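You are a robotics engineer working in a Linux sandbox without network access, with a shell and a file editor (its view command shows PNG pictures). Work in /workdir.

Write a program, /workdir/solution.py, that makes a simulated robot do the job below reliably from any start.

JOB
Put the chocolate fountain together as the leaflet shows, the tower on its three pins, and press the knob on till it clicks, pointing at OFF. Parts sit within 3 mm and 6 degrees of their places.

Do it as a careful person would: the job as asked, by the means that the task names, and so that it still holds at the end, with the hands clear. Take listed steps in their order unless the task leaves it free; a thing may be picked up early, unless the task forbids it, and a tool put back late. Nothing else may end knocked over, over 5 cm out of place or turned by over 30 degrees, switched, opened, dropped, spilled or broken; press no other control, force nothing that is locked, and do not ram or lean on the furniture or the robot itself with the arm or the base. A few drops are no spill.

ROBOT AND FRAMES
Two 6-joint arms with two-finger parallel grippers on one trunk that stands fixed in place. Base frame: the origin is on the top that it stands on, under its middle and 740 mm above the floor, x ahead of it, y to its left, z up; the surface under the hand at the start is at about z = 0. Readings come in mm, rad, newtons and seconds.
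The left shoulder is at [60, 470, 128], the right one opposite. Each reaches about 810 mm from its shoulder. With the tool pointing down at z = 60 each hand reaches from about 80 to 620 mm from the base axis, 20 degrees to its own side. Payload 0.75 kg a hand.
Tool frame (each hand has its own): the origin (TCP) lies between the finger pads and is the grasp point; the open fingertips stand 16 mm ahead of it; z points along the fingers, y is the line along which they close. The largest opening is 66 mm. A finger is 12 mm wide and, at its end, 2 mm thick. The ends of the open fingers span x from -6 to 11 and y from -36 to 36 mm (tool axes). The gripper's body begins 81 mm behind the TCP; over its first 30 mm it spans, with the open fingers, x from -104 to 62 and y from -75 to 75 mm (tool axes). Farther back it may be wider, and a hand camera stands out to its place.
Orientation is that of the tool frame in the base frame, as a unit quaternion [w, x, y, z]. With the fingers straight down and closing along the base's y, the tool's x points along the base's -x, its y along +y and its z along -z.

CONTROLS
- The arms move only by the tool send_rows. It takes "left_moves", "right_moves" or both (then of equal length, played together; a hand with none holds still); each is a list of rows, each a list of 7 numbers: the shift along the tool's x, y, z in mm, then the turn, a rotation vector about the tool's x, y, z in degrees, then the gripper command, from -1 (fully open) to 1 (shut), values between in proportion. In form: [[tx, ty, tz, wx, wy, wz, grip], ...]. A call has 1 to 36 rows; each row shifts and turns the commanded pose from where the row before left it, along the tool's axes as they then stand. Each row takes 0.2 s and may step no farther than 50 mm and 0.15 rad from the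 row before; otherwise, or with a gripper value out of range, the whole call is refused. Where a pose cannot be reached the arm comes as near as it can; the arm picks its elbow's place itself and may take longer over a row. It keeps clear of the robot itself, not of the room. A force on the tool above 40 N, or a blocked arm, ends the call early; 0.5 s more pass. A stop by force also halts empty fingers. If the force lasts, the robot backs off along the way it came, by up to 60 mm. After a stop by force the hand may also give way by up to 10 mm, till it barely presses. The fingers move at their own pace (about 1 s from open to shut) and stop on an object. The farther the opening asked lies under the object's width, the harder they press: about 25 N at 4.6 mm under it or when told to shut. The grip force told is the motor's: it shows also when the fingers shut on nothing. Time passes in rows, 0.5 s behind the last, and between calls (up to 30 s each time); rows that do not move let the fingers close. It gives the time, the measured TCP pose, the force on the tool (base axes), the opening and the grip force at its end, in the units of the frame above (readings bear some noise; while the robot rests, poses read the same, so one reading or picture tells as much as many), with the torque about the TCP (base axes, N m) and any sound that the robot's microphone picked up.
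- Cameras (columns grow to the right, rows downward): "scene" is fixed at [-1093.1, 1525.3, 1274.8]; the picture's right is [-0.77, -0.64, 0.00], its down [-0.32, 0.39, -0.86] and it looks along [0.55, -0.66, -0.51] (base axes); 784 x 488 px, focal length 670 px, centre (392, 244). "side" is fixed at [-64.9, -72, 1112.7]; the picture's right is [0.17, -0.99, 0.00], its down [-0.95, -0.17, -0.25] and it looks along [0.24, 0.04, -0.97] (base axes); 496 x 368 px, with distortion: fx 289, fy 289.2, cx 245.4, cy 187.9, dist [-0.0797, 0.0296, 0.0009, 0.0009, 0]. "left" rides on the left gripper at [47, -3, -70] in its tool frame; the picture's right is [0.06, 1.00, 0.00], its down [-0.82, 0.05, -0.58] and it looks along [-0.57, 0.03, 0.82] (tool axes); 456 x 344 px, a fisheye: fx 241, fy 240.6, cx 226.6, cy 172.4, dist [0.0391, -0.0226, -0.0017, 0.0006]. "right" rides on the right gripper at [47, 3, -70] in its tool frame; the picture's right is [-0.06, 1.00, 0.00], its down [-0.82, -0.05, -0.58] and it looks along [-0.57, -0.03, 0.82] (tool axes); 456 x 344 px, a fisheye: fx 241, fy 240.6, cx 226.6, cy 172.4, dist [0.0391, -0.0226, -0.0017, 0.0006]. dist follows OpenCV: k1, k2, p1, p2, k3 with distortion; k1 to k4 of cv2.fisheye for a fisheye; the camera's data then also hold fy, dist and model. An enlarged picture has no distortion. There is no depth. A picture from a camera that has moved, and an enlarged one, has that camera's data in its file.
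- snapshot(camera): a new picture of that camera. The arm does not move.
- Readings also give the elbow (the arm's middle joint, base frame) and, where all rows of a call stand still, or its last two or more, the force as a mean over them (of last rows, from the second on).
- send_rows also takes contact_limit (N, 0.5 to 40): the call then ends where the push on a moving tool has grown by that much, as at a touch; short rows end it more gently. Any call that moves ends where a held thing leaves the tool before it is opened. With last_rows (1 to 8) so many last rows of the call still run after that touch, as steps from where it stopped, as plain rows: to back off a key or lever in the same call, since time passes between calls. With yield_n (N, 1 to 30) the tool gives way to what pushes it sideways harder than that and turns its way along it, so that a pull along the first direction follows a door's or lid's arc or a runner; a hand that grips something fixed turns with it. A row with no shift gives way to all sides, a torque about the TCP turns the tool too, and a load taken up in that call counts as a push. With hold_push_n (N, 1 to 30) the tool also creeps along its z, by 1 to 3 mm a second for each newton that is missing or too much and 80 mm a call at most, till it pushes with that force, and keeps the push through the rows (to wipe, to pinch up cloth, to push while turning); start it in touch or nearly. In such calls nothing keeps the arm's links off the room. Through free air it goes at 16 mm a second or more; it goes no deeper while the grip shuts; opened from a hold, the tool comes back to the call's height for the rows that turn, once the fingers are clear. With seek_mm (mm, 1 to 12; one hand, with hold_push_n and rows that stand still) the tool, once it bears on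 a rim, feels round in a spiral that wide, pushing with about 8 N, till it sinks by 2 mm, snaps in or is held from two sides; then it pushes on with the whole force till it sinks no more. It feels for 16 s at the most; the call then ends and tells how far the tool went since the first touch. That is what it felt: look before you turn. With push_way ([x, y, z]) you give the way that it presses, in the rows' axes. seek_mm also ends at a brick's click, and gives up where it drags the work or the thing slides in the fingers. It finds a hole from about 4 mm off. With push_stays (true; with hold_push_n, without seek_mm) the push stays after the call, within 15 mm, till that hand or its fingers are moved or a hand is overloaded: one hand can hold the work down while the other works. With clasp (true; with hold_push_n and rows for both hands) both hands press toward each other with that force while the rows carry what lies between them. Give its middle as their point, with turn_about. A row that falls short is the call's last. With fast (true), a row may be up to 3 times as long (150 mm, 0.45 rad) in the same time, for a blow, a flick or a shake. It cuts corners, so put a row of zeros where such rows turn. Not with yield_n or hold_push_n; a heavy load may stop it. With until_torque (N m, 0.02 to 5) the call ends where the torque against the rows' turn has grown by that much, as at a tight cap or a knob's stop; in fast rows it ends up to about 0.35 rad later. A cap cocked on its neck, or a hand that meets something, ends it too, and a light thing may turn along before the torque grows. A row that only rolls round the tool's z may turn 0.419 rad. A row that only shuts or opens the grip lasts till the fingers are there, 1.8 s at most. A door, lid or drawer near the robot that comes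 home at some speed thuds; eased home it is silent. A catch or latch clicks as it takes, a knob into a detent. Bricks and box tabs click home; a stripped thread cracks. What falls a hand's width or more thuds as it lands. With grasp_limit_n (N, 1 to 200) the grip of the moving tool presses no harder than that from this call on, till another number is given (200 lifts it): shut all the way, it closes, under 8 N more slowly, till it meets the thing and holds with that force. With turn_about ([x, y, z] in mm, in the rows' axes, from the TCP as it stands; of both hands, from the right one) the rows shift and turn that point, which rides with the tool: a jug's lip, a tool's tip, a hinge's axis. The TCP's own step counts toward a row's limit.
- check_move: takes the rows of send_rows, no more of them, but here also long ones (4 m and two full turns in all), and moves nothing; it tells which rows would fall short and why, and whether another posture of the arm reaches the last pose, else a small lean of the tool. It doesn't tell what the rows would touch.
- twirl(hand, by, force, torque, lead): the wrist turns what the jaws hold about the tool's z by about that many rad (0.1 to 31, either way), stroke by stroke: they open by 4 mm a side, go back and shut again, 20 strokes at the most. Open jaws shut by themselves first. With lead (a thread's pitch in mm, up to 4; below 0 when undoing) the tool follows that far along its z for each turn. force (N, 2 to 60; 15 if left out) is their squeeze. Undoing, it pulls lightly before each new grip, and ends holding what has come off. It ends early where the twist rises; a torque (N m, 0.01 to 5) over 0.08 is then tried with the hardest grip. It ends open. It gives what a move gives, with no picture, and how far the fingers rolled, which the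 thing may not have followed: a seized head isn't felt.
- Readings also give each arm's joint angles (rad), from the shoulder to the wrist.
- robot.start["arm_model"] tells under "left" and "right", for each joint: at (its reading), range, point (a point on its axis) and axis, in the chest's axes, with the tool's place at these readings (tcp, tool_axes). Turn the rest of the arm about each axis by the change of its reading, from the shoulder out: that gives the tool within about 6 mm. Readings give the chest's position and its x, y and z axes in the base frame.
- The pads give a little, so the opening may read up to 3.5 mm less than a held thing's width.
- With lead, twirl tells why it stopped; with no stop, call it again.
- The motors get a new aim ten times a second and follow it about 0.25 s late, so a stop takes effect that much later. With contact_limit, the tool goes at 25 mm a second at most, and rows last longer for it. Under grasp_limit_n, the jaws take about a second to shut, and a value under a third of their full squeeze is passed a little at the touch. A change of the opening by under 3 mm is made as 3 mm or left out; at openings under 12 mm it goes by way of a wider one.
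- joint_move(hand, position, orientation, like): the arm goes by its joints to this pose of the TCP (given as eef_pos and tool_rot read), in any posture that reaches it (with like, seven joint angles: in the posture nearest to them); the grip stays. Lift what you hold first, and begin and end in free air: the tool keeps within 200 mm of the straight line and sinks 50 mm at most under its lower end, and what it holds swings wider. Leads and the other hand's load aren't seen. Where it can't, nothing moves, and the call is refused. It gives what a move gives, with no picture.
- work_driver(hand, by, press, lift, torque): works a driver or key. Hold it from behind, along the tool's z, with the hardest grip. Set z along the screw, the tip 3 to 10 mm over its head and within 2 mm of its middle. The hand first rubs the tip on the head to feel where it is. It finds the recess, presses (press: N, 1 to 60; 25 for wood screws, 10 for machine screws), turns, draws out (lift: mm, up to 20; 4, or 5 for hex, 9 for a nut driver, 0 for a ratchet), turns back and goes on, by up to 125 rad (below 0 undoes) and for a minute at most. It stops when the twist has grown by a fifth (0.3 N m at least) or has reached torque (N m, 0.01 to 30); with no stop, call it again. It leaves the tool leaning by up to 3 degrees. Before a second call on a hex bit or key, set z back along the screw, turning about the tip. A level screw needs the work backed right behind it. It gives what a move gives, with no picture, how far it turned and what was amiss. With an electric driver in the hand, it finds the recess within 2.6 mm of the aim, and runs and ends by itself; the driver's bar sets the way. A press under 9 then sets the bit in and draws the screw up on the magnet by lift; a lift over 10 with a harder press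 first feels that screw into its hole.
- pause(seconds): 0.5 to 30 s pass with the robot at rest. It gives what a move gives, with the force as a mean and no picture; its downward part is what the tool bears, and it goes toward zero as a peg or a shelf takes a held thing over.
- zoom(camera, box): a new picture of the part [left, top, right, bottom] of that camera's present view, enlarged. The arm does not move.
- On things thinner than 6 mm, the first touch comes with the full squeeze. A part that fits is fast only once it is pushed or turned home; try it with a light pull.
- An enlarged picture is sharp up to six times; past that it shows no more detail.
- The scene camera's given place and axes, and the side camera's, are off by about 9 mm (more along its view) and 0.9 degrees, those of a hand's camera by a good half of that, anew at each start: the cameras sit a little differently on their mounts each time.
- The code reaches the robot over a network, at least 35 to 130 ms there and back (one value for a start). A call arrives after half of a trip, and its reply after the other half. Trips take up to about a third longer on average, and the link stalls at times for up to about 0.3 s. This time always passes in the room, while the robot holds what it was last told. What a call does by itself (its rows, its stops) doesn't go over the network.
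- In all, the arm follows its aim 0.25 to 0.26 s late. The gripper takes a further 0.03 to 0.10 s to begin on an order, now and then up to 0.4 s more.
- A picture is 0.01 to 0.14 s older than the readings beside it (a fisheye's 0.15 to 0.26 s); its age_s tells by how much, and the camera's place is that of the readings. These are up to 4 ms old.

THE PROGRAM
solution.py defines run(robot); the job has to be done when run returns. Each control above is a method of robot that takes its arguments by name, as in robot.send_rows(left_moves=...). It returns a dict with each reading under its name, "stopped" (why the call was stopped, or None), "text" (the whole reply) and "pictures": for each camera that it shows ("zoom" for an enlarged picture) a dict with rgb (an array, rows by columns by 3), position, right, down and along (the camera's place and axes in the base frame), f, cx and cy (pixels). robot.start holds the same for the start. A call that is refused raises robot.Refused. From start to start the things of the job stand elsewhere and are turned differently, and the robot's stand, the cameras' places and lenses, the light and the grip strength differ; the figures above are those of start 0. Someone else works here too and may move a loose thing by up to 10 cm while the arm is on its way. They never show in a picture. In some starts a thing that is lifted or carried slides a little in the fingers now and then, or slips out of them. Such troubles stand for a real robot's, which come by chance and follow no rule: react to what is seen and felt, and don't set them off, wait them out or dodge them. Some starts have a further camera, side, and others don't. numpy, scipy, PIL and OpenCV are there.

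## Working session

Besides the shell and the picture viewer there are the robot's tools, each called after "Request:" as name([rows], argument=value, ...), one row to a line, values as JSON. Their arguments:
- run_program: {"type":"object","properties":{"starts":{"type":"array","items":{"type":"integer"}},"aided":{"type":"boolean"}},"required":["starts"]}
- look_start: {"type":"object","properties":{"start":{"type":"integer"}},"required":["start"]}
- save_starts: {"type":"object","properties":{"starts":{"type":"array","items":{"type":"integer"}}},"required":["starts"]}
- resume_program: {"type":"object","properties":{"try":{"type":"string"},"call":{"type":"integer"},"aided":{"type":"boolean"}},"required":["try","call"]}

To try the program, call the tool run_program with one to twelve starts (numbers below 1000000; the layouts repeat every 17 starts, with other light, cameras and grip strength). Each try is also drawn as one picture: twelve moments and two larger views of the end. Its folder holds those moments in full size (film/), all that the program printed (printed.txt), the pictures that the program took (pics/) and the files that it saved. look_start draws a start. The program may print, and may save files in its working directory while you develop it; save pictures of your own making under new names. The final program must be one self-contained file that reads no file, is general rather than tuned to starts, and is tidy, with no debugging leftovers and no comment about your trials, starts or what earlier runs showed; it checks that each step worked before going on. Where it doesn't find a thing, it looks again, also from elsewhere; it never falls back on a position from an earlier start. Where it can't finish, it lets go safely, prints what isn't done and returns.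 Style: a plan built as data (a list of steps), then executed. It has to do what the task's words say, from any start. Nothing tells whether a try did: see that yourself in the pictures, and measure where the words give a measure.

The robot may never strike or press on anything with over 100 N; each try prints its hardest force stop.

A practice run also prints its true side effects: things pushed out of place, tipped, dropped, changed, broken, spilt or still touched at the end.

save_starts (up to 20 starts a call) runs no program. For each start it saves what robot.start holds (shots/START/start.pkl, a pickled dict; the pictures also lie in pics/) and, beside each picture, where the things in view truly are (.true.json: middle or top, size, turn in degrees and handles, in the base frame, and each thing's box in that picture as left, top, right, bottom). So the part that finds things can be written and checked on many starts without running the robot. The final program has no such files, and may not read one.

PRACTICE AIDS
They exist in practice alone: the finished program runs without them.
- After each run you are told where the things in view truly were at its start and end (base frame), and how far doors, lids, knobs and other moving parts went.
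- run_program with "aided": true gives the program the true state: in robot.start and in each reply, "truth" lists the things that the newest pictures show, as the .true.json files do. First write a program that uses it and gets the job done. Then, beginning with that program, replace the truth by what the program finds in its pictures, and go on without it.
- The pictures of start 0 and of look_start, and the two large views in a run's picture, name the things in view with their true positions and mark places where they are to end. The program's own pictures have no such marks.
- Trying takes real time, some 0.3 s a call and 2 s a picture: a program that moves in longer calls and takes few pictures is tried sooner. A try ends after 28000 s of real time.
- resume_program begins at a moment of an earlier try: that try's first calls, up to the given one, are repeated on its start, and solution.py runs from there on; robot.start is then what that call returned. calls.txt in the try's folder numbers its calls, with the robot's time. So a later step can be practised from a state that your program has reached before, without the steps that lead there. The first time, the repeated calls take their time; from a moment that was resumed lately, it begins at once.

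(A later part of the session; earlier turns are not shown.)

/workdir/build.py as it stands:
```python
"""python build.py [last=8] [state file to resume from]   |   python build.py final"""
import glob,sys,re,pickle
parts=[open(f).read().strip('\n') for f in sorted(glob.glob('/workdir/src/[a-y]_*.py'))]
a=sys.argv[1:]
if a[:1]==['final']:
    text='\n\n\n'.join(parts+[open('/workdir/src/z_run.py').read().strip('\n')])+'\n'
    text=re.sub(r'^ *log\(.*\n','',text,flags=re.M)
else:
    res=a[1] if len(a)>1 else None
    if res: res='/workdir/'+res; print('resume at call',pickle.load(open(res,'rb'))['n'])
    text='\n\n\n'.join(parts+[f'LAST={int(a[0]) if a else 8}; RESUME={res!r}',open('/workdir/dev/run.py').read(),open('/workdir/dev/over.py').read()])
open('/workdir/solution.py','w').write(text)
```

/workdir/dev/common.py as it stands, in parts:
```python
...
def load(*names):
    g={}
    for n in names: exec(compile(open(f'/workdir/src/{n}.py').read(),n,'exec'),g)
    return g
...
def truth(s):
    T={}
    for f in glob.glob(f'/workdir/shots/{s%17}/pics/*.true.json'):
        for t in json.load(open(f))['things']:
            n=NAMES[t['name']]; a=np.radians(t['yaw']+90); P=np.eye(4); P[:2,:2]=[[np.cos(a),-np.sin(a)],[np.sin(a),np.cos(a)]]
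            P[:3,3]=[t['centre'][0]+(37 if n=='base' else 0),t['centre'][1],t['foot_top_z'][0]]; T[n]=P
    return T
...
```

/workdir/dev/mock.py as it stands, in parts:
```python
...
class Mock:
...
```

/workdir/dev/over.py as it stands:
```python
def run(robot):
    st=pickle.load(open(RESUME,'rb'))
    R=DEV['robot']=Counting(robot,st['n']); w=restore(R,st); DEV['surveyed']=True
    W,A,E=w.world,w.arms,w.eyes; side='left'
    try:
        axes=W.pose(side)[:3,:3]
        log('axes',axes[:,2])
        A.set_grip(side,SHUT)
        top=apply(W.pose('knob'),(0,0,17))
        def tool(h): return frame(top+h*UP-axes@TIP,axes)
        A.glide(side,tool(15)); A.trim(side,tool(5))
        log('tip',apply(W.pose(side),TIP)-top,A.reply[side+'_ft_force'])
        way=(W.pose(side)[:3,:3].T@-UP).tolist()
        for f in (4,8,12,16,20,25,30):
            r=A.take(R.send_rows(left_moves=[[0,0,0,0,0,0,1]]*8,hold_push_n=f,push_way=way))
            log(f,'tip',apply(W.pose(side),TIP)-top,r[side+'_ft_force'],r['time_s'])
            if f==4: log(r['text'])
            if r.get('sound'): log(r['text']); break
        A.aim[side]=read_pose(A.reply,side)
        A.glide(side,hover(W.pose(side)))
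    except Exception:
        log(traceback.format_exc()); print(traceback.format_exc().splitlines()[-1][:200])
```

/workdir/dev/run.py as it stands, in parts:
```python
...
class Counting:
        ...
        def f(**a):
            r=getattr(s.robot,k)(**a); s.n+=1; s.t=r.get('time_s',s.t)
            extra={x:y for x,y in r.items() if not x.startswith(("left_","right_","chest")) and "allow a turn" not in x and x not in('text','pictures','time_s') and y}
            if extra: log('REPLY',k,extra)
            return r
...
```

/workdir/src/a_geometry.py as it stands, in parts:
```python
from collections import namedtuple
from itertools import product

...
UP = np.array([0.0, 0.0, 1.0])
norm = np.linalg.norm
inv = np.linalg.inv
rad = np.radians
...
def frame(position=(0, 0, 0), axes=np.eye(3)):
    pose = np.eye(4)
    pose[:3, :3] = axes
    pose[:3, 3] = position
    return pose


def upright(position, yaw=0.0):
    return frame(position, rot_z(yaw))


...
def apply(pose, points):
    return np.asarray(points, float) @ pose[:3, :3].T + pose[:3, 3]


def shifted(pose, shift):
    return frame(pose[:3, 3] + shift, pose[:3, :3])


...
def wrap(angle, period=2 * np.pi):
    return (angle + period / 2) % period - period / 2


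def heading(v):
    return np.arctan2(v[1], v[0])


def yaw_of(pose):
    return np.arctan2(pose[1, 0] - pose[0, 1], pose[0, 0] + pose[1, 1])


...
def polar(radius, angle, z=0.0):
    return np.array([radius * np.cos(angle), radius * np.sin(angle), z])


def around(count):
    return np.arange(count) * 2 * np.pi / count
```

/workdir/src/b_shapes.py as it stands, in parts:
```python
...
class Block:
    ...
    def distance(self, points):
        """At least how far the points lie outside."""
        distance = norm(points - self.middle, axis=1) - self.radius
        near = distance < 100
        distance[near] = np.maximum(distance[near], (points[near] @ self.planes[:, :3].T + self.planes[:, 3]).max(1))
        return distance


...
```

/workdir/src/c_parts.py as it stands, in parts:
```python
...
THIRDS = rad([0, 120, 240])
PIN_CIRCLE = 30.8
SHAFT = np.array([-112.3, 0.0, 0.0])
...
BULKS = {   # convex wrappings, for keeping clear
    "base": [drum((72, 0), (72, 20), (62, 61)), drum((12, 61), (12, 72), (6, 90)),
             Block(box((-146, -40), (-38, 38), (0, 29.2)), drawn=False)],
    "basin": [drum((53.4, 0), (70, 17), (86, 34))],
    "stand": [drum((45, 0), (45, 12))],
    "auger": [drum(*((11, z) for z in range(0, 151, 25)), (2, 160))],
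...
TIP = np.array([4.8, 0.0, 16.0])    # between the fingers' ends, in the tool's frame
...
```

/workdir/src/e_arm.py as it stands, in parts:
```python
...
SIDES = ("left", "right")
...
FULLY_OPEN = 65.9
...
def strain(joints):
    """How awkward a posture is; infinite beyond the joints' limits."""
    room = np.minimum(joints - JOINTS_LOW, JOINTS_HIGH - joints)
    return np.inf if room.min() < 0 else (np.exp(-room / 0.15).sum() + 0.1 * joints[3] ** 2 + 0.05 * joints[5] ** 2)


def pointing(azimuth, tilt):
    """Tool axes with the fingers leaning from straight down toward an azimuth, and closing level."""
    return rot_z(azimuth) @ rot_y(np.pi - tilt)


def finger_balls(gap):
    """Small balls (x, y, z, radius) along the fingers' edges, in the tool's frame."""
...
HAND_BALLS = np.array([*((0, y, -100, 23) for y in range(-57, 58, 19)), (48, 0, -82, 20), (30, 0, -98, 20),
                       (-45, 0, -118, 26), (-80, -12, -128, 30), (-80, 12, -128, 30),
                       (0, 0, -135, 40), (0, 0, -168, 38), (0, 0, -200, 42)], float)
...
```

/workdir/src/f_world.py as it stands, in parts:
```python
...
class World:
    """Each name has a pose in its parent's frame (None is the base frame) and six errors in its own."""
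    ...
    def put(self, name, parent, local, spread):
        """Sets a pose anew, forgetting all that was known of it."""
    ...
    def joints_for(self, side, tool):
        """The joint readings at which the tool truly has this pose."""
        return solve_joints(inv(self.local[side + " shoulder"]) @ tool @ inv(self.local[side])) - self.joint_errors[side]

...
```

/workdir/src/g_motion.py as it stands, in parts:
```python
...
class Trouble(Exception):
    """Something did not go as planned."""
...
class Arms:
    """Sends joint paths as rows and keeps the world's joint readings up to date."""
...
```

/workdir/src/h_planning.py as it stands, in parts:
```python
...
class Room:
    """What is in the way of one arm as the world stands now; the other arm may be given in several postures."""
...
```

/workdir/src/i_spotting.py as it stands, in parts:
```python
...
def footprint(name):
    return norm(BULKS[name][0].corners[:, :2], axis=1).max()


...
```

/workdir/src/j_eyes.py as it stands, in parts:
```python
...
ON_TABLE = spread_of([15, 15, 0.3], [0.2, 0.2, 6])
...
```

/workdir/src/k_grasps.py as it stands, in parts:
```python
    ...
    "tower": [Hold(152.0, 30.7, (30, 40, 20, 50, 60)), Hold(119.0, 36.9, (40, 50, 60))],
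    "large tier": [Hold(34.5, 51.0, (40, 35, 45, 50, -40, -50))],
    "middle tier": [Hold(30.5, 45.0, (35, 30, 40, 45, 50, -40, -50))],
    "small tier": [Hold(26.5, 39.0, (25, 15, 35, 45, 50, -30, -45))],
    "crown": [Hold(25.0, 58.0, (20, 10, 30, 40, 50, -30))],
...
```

View /workdir/v/a.png

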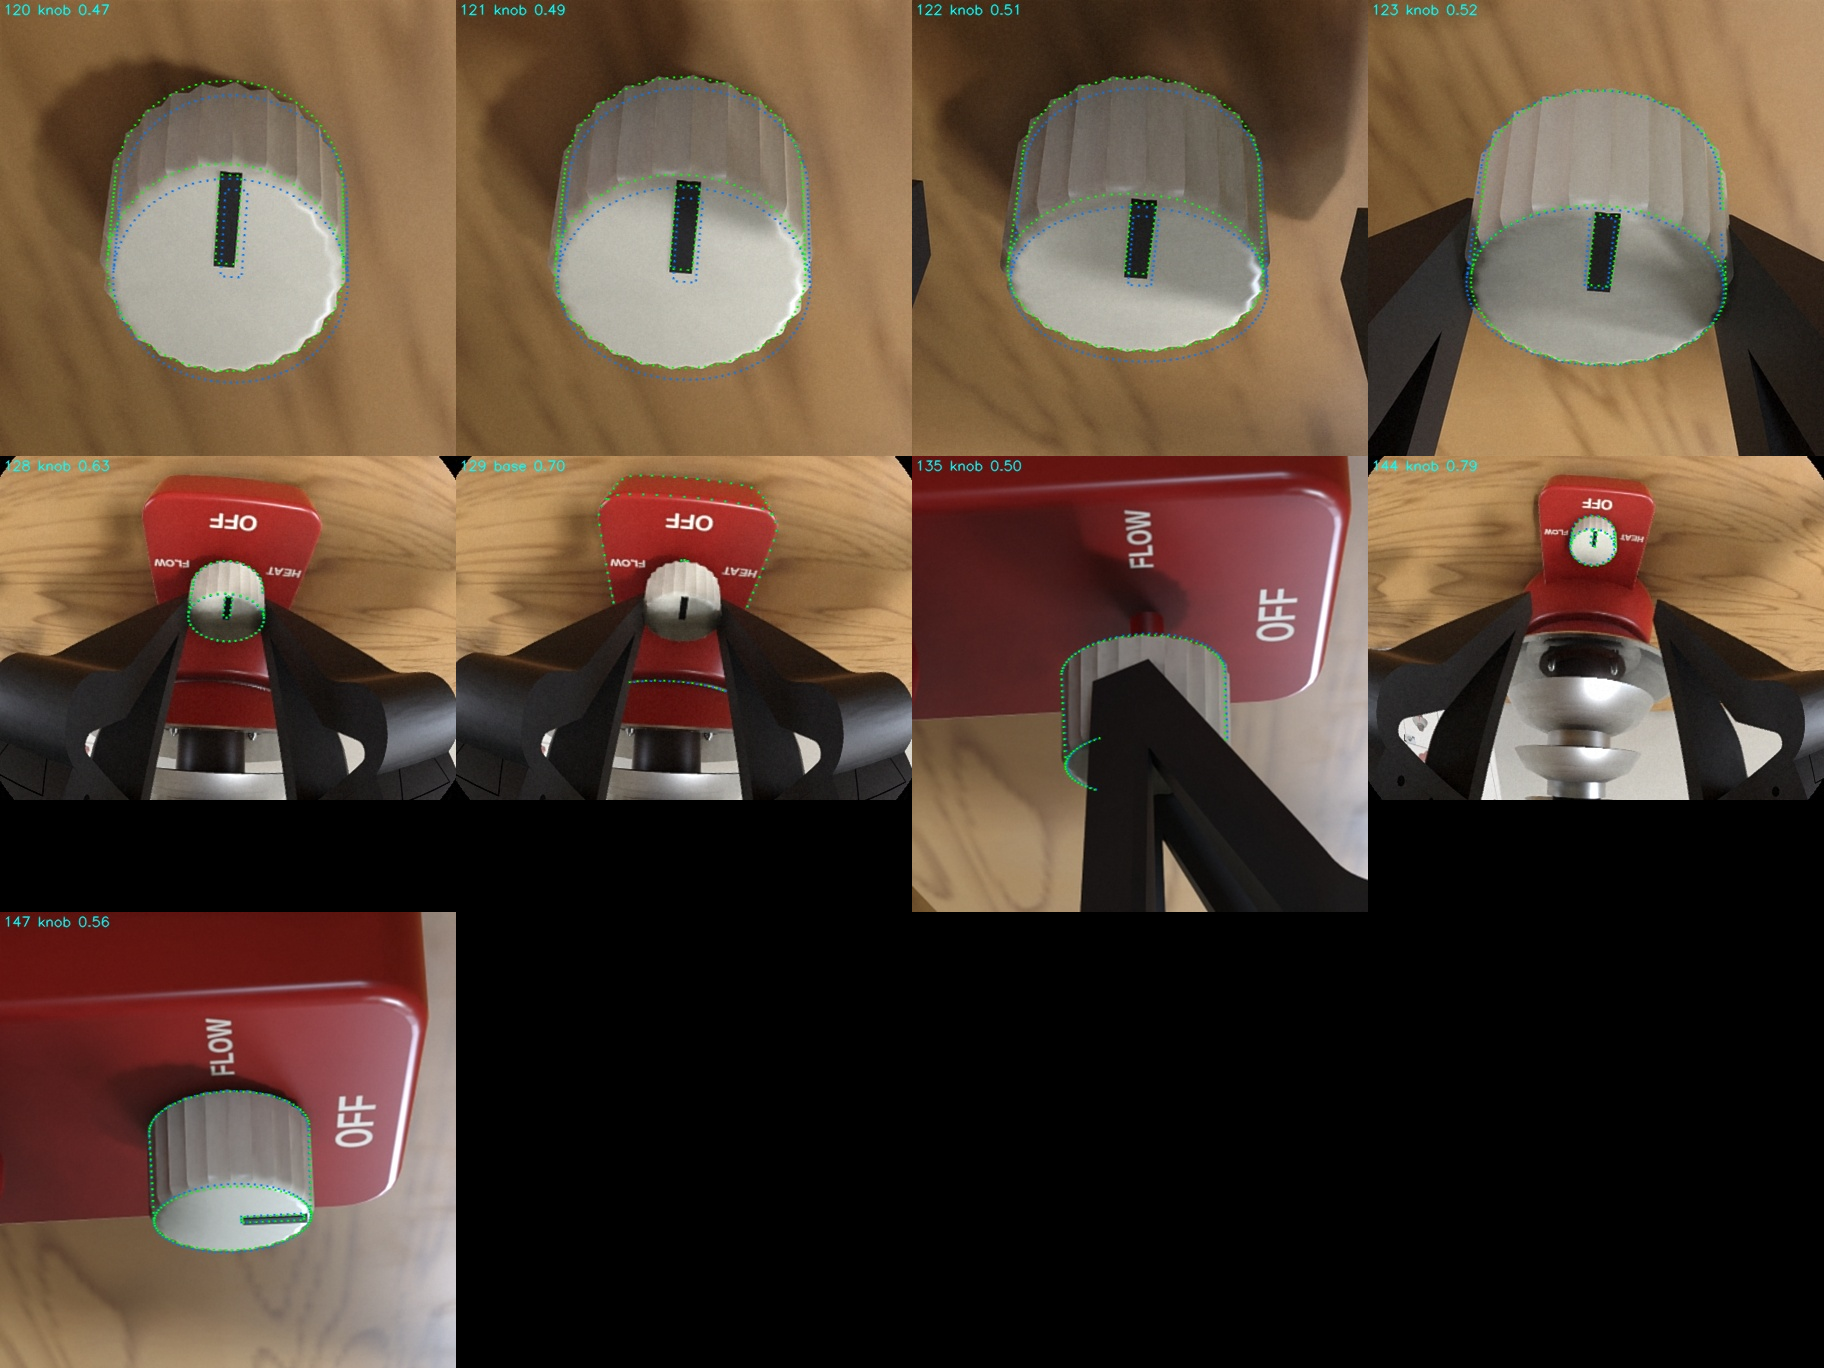

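```bash
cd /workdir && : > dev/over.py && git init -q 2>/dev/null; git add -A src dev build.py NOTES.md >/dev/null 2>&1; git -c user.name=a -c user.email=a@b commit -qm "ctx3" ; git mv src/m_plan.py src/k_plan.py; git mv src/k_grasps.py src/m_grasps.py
cat > src/k_plan.py <<'E'
# ----------------------------------------------------------------------------------------------
# The leaflet's steps
# ----------------------------------------------------------------------------------------------

# A part goes onto another at a seat, in one of so many turns. It comes straight down from a height over
# the seat. At each gate (also a height) a hole meets what goes into it. Some parts are pressed till they click.
Step = namedtuple("Step", "part onto seat turns height gates clicks")
ANY = 36
PLAN = [
    Step("basin", "base", (0, 0, 61.4), 3, 40, (28.6, 10.4), False),
    Step("auger", "base", (0, 0, 71.8), 4, 30, (18.2,), False),
    Step("tower", "basin", (0, 0, 12), 3, 169, (158.4, 14), False),
    Step("large tier", "tower", (0, 0, 38.1), ANY, 136, (103.6, 37.9), False),
    Step("middle tier", "tower", (0, 0, 80.0), ANY, 98, (65.7, 34), False),
    Step("small tier", "tower", (0, 0, 118.0), ANY, 64, (31.7,), False),
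    Step("crown", "tower", (0, 0, 154), ANY, 24, (12,), False),
    Step("knob", "base", (*SHAFT[:2], 30.3), 1, 22, (11.3,), True),
]


def seats(step):
    return [upright(step.seat, yaw) for yaw in around(step.turns)]
E
cat > src/m_grasps.py <<'E'
# ----------------------------------------------------------------------------------------------
# Choosing a hand and a grasp with which a part can be taken and also set down
# ----------------------------------------------------------------------------------------------

HOME = np.array([0, -0.55, 1.55, 0, 1.6, 0])
PAD = TIP - 4 * UP                  # the point of the tool that comes to a part's axis
LIFT = 45.0
WORK_ROOM = 9.0
FINGER_ALLOWANCE = 8.5              # fingers may come so much nearer to things than the rest of the arm
RELAY_COST = 5.0

Hold = namedtuple("Hold", "height width margin tilts")      # tilts of the hand in degrees, the best liked first
HOLDS = {
    "basin": [Hold(18.5, 59.1, 7, (10, 0, 20, -10, -20))],
    "auger": [Hold(130.0, 21.0, 22, (20, 30, 10, 40, 50))],
    "tower": [Hold(152.0, 30.7, 22, (30, 40, 20, 50, 60)), Hold(119.0, 36.9, 22, (40, 50, 60))],
    "large tier": [Hold(34.5, 51.0, 15, (40, 35, 45, 50, -40, -50))],
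    "middle tier": [Hold(30.5, 45.0, 20, (35, 30, 40, 45, 50, -40, -50))],
    "small tier": [Hold(26.5, 39.0, 22, (25, 15, 35, 45, 50, -30, -45))],
    "crown": [Hold(25.0, 58.0, 8, (20, 10, 30, 40, 50, -30))],
    "knob": [Hold(11.5, 28.6, 12, (20, 15, 30, 10, 40, 0, 50, -20, -30))],
}

Grasp = namedtuple("Grasp", "side pose width opening dislike")      # the pose is the tool's, in the part's frame
Move = namedtuple("Move", "cost grasp onto seat")                   # onto None is the table


def grasps(name):
    """The basin is held across two of its pins, every other part across its axis."""
    if name == "basin":
        lines = [(polar(-PIN_CIRCLE / 2, pin), pin + flip) for pin in THIRDS for flip in (0, np.pi)]
    else:
        lines = [(0 * UP, azimuth) for azimuth in around(ANY)]
    for k, hold in enumerate(HOLDS[name]):
        for (i, tilt), (middle, azimuth) in product(enumerate(hold.tilts), lines):
            axes = pointing(azimuth, rad(tilt))
            pose = frame(middle + hold.height * UP - axes @ PAD, axes)
            if min((block.distance(apply(pose, HAND_BALLS[:, :3])) - HAND_BALLS[:, 3]).min() for block in BULKS[name]) > 4:
                yield from (Grasp(side, pose, hold.width, min(FULLY_OPEN, hold.width + hold.margin), 0.25 * i + 0.5 * k) for side in SIDES)


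def behind(tool, distance=55.0):
    return shifted(tool, -distance * tool[:3, 2])


def hover(tool):
    """The pose from which the open hand comes to a part on the table."""
    return shifted(behind(tool), 25 * UP)


class Chooser:
    """Plans a part's next move: to its seat if one grasp will do, else to a spot on the table where it is taken anew."""

    def __init__(self, world, step, held):
        self.world, self.step, self.known = world, step, {}
        self.rooms = {side: Room(world, side, without=[step.part], other_postures=[HOME]) for side in SIDES}
        self.grasps = list(grasps(step.part))
        if held:
            self.grasps.append(held._replace(pose=inv(world.local[step.part])))
            self.taking = np.append(np.full(len(self.grasps) - 1, np.inf), 0)
        else:
            self.taking = self.rates([world.pose(step.part)], LIFT, hover)[0]

    def rate(self, grasp, tool, rise, away):
        """The awkwardness of the postures at a grasp, away from it and up by a rise; infinite if they don't work."""
        key = (grasp.side, rise, tool.round(2).__add__(0.0).tobytes())
        if key not in self.known:
            postures, cost = [], 0.0
            for each in (tool, away(tool), shifted(tool, rise / 2 * UP), shifted(tool, rise * UP)):
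                if cost < np.inf:
                    postures.append(self.world.joints_for(grasp.side, each))
                    cost = max(cost, strain(postures[-1]))
            if cost < np.inf:
                room = self.rooms[grasp.side]
                room.tool_balls = np.vstack([HAND_BALLS, finger_balls(grasp.opening) - [0, 0, 0, FINGER_ALLOWANCE]])
                free = room.room(postures).min()
                cost += 3 * np.exp((WORK_ROOM - free) / 6) if free > WORK_ROOM else np.inf
            self.known[key] = cost + grasp.dislike / 2
        return self.known[key]

    def rates(self, poses, rise, away, among=None):
        """A table of ratings, by the part's pose and the grasp."""
        return np.array([[self.rate(grasp, pose @ grasp.pose, rise, away) if among is None or among[k] else np.inf
                          for k, grasp in enumerate(self.grasps)] for pose in poses])

    def best(self, costs, onto, places):
        place, grasp = np.unravel_index(costs.argmin(), costs.shape)
        return Move(costs.min(), self.grasps[grasp], onto, places[place])

    def spots(self, sides):
        """Free spots on the table, first those that these hands reach with ease."""
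        points = np.mgrid[120:560:35, -330:500:35, 0:1].reshape(3, -1).T.astype(float)
        room = self.rooms["left"]
        free = np.min([room.free(points + height * UP, room.obstacles + room.feet) for height in (10, 40, 80, 130)], axis=0)
        free -= footprint(self.step.part)

        def effort(side, point):
            outward = heading(point - self.world.local[side + " shoulder"][:3, 3])
            return min(strain(self.world.joints_for(side, frame(point + 30 * UP, pointing(outward, rad(tilt))))) + tilt / 40
                       for tilt in (0, 20, 40))

        costs = [sum(min((effort(side, point) for side in group), default=0) for group in sides) + 4 * np.exp(-each / 50)
                 if each > 30 else np.inf for point, each in zip(points, free)]
        chosen = []
        for k in np.argsort(costs):
            if costs[k] < np.inf and all(norm(points[k] - other) > 60 for other in chosen):
                chosen.append(points[k])
                yield points[k]

    def choose(self, by_table=False):
        step, start = self.step, self.world.pose(self.step.part)
        goals = [self.world.pose(step.onto) @ seat for seat in seats(step)]
        setting = self.rates(goals, step.height, behind)
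        turning = np.array([[0.05 * abs(wrap(yaw_of(inv(start) @ goal)))] for goal in goals])
        best = self.best(self.taking + setting + turning + (np.inf if by_table else 0), step.onto, seats(step))
        setting = setting.min(0)
        ends = [np.isfinite(self.taking), np.isfinite(setting)]
        floor = self.taking.min() + setting.min() + RELAY_COST * (4 if step.part == "auger" else 1)
        for spot in islice(self.spots([{self.grasps[k].side for k in np.flatnonzero(end)} for end in ends]), 6):
            if best.cost < floor + 3 or floor == np.inf:
                break
            stands = [upright(spot, yaw) for yaw in around(ANY)]
            standing = self.rates(stands, LIFT, hover, ends[0] | ends[1])
            onward = (standing + setting).min(1, keepdims=True) + floor - self.taking.min() - setting.min()
            best = min(best, self.best(self.taking + standing + onward, None, stands), key=lambda move: move.cost)
        if best.cost == np.inf:
            raise Trouble(f"no hand can bring the {step.part} to its place")
        return best
E
sed -i 's/from itertools import product/from itertools import islice, product/' src/a_geometry.py
cat > dev/common2.py <<'E'
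from common import *
from mock import Mock
G=load(*[f.split('/')[-1][:-3] for f in sorted(glob.glob('/workdir/src/[a-y]_*.py'))]); G['log']=lambda *a,**k:None; globals().update(G)
NM={'large tier':'large','middle tier':'middle','small tier':'small'}
def layout(s):
    T=truth(s); T['leaflet']=T['leaflet']@frame((-96.5,0,0))
    R=Mock(s%17); W=World(); A=Arms(R,W); W.surveyed=True
    for n in BULKS: W.put(n,None,T[NM.get(n,n)],ON_TABLE)
    return W
E
cat > dev/t15.py <<'E'
from common2 import *
for s in map(int,sys.argv[1:]):
    W=layout(s); out=[]; t=time.time()
    for st in PLAN:
        for k in range(3):
            try: m=Chooser(W,st,None).choose()
            except Trouble: out.append(f'{st.part[:4]}:NONE'); W.put(st.part,None,W.pose(st.onto)@upright(st.seat,0),ON_TABLE); break
            z=m.grasp.pose[:3]
            out.append(f"{st.part[:2]}:{m.grasp.side[0]}{m.cost:.1f}t{np.degrees(np.arcsin(-z[2,0])):.0f}"+('' if m.onto else '>(%d,%d)'%tuple(m.seat[:2,3])))
            W.put(st.part,None,W.pose(m.onto)@m.seat,ON_TABLE)
            if m.onto: break
    print(s,round(time.time()-t),' '.join(out),flush=True)
E
cd dev; (python t15.py 0 1 2 3 4 5 6 7 8 > /tmp/a.txt 2>&1 &  python t15.py 9 10 11 12 13 14 15 16 >/tmp/b.txt 2>&1; wait); cat /tmp/a.txt /tmp/b.txt
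```

```text
Traceback (most recent call last):
  File "/workdir/dev/t15.py", line 6, in <module>
    try: m=Chooser(W,st,None).choose()
           ~~~~~~~~~~~~~~~~~~~~~~~~~^^
  File "m_grasps", line 113, in choose
AttributeError: 'Step' object has no attribute 'height'
Traceback (most recent call last):
  File "/workdir/dev/t15.py", line 6, in <module>
    try: m=Chooser(W,st,None).choose()
           ~~~~~~~~~~~~~~~~~~~~~~~~~^^
  File "m_grasps", line 113, in choose
AttributeError: 'Step' object has no attribute 'height'bash: git: command not found
bash: git: command not found
bash: git: command not found
```

```bash
cd /workdir && mkdir -p old && mv src/m_plan.py src/k_grasps.py old/ && cp src/n_worker.py old/n_worker0.py && ls src; cd dev; (python t15.py 0 1 2 3 4 5 6 7 8 > /tmp/a.txt 2>&1 &  python t15.py 9 10 11 12 13 14 15 16 >/tmp/b.txt 2>&1; wait); cat /tmp/a.txt /tmp/b.txt
```

```text
a_geometry.py
b_shapes.py
c_parts.py
d_pictures.py
e_arm.py
f_world.py
g_motion.py
h_planning.py
i_spotting.py
j_eyes.py
k_plan.py
m_grasps.py
n_worker.py
0 5 ba:l0.8t10 au:l0.1t20 to:l0.8t30 la:l1.8t40 mi:l1.1t35 sm:r2.1t45 cr:r2.4t50 kn:l5.2t30
1 4 ba:l1.0t10 au:l0.1t20 to:l0.5t30 la:l1.9t40 mi:l2.1t30 sm:r2.8t50 cr:r2.3t50 knob:NONE
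2 5 ba:l1.1t0 au:l0.1t20 to:l0.6t30 la:l1.8t35 mi:l1.5t35 sm:l2.3t15 cr:r6.1t20>(295,-50) cr:l0.7t20 kn:l8.1t-20
3 4 ba:l1.4t0 au:l0.2t20 to:l0.5t30 la:r1.8t40 mi:r1.6t35 sm:r3.2t50 cr:r3.4t40 knob:NONE
4 5 ba:l1.1t0 au:l0.2t20 to:l0.7t40 la:l1.4t40 mi:l2.6t40 sm:l2.6t50 cr:r6.1t20>(330,-85) cr:l0.7t20 kn:l3.9t30
5 8 ba:l1.2t0 au:l0.1t20 to:l0.7t30 la:l2.0t35 mi:l1.4t35 sm:l1.8t35 cr:l2.2t50 kn:l11.3t20>(470,475) kn:l3.6t30
6 6 ba:l1.1t10 au:l0.2t20 to:l0.7t30 la:l2.0t40 mi:l2.0t45 sm:l2.0t35 cr:r6.2t20>(330,-85) cr:l0.7t20 kn:l5.2t-20
7 6 ba:l1.2t10 au:l0.1t20 to:l0.6t30 la:l1.4t40 mi:l0.9t35 sm:l3.8t50 cr:r6.2t20>(330,-85) cr:l0.7t20 kn:l4.8t-20
8 7 ba:l1.1t10 au:l0.3t20 to:l1.2t40 la:r1.4t40 mi:r0.9t35 sm:r2.2t25 cr:r1.2t30 kn:l15.1t20>(540,405) kn:l7.1t-30
9 5 ba:l1.1t10 au:l0.1t20 to:l0.7t30 la:l1.5t40 mi:l3.1t45 sm:l2.7t50 cr:r6.2t20>(365,-85) cr:l0.8t20 kn:l4.1t30
10 4 ba:l1.1t0 au:l0.1t20 to:l0.5t30 la:l1.9t40 mi:l0.9t35 sm:r2.9t50 cr:r2.4t50 knob:NONE
11 4 ba:l0.8t10 au:l0.3t20 to:l0.6t30 la:l1.4t40 mi:l2.3t35 sm:l2.3t45 cr:l2.1t50 kn:l5.0t20
12 7 ba:l0.9t10 au:l0.1t20 to:l0.6t30 la:l1.4t40 mi:l0.9t35 sm:l2.3t45 cr:l2.5t50 kn:l11.3t20>(505,475) kn:l3.6t30
13 4 ba:l0.9t10 au:l0.1t20 to:l0.7t30 la:l1.5t40 mi:l0.9t35 sm:l2.3t45 cr:l2.2t50 kn:l4.3t30
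14 6 ba:l0.9t10 au:l0.1t20 to:l0.7t30 la:l1.5t40 mi:l1.1t35 sm:l2.1t35 cr:r6.1t20>(330,-85) cr:l0.7t20 kn:l5.3t30
15 8 ba:l1.0t10 au:l0.1t20 to:l0.7t30 la:l2.1t40 mi:l1.1t35 sm:l2.1t45 cr:l2.1t30 kn:r14.1t20>(365,-260) kn:r6.5t50
16 7 ba:l0.9t10 au:l0.1t20 to:l0.7t40 la:l1.4t40 mi:l3.1t30 sm:l2.3t45 cr:l2.1t40 kn:l11.5t20>(470,475) kn:l3.6t30
```

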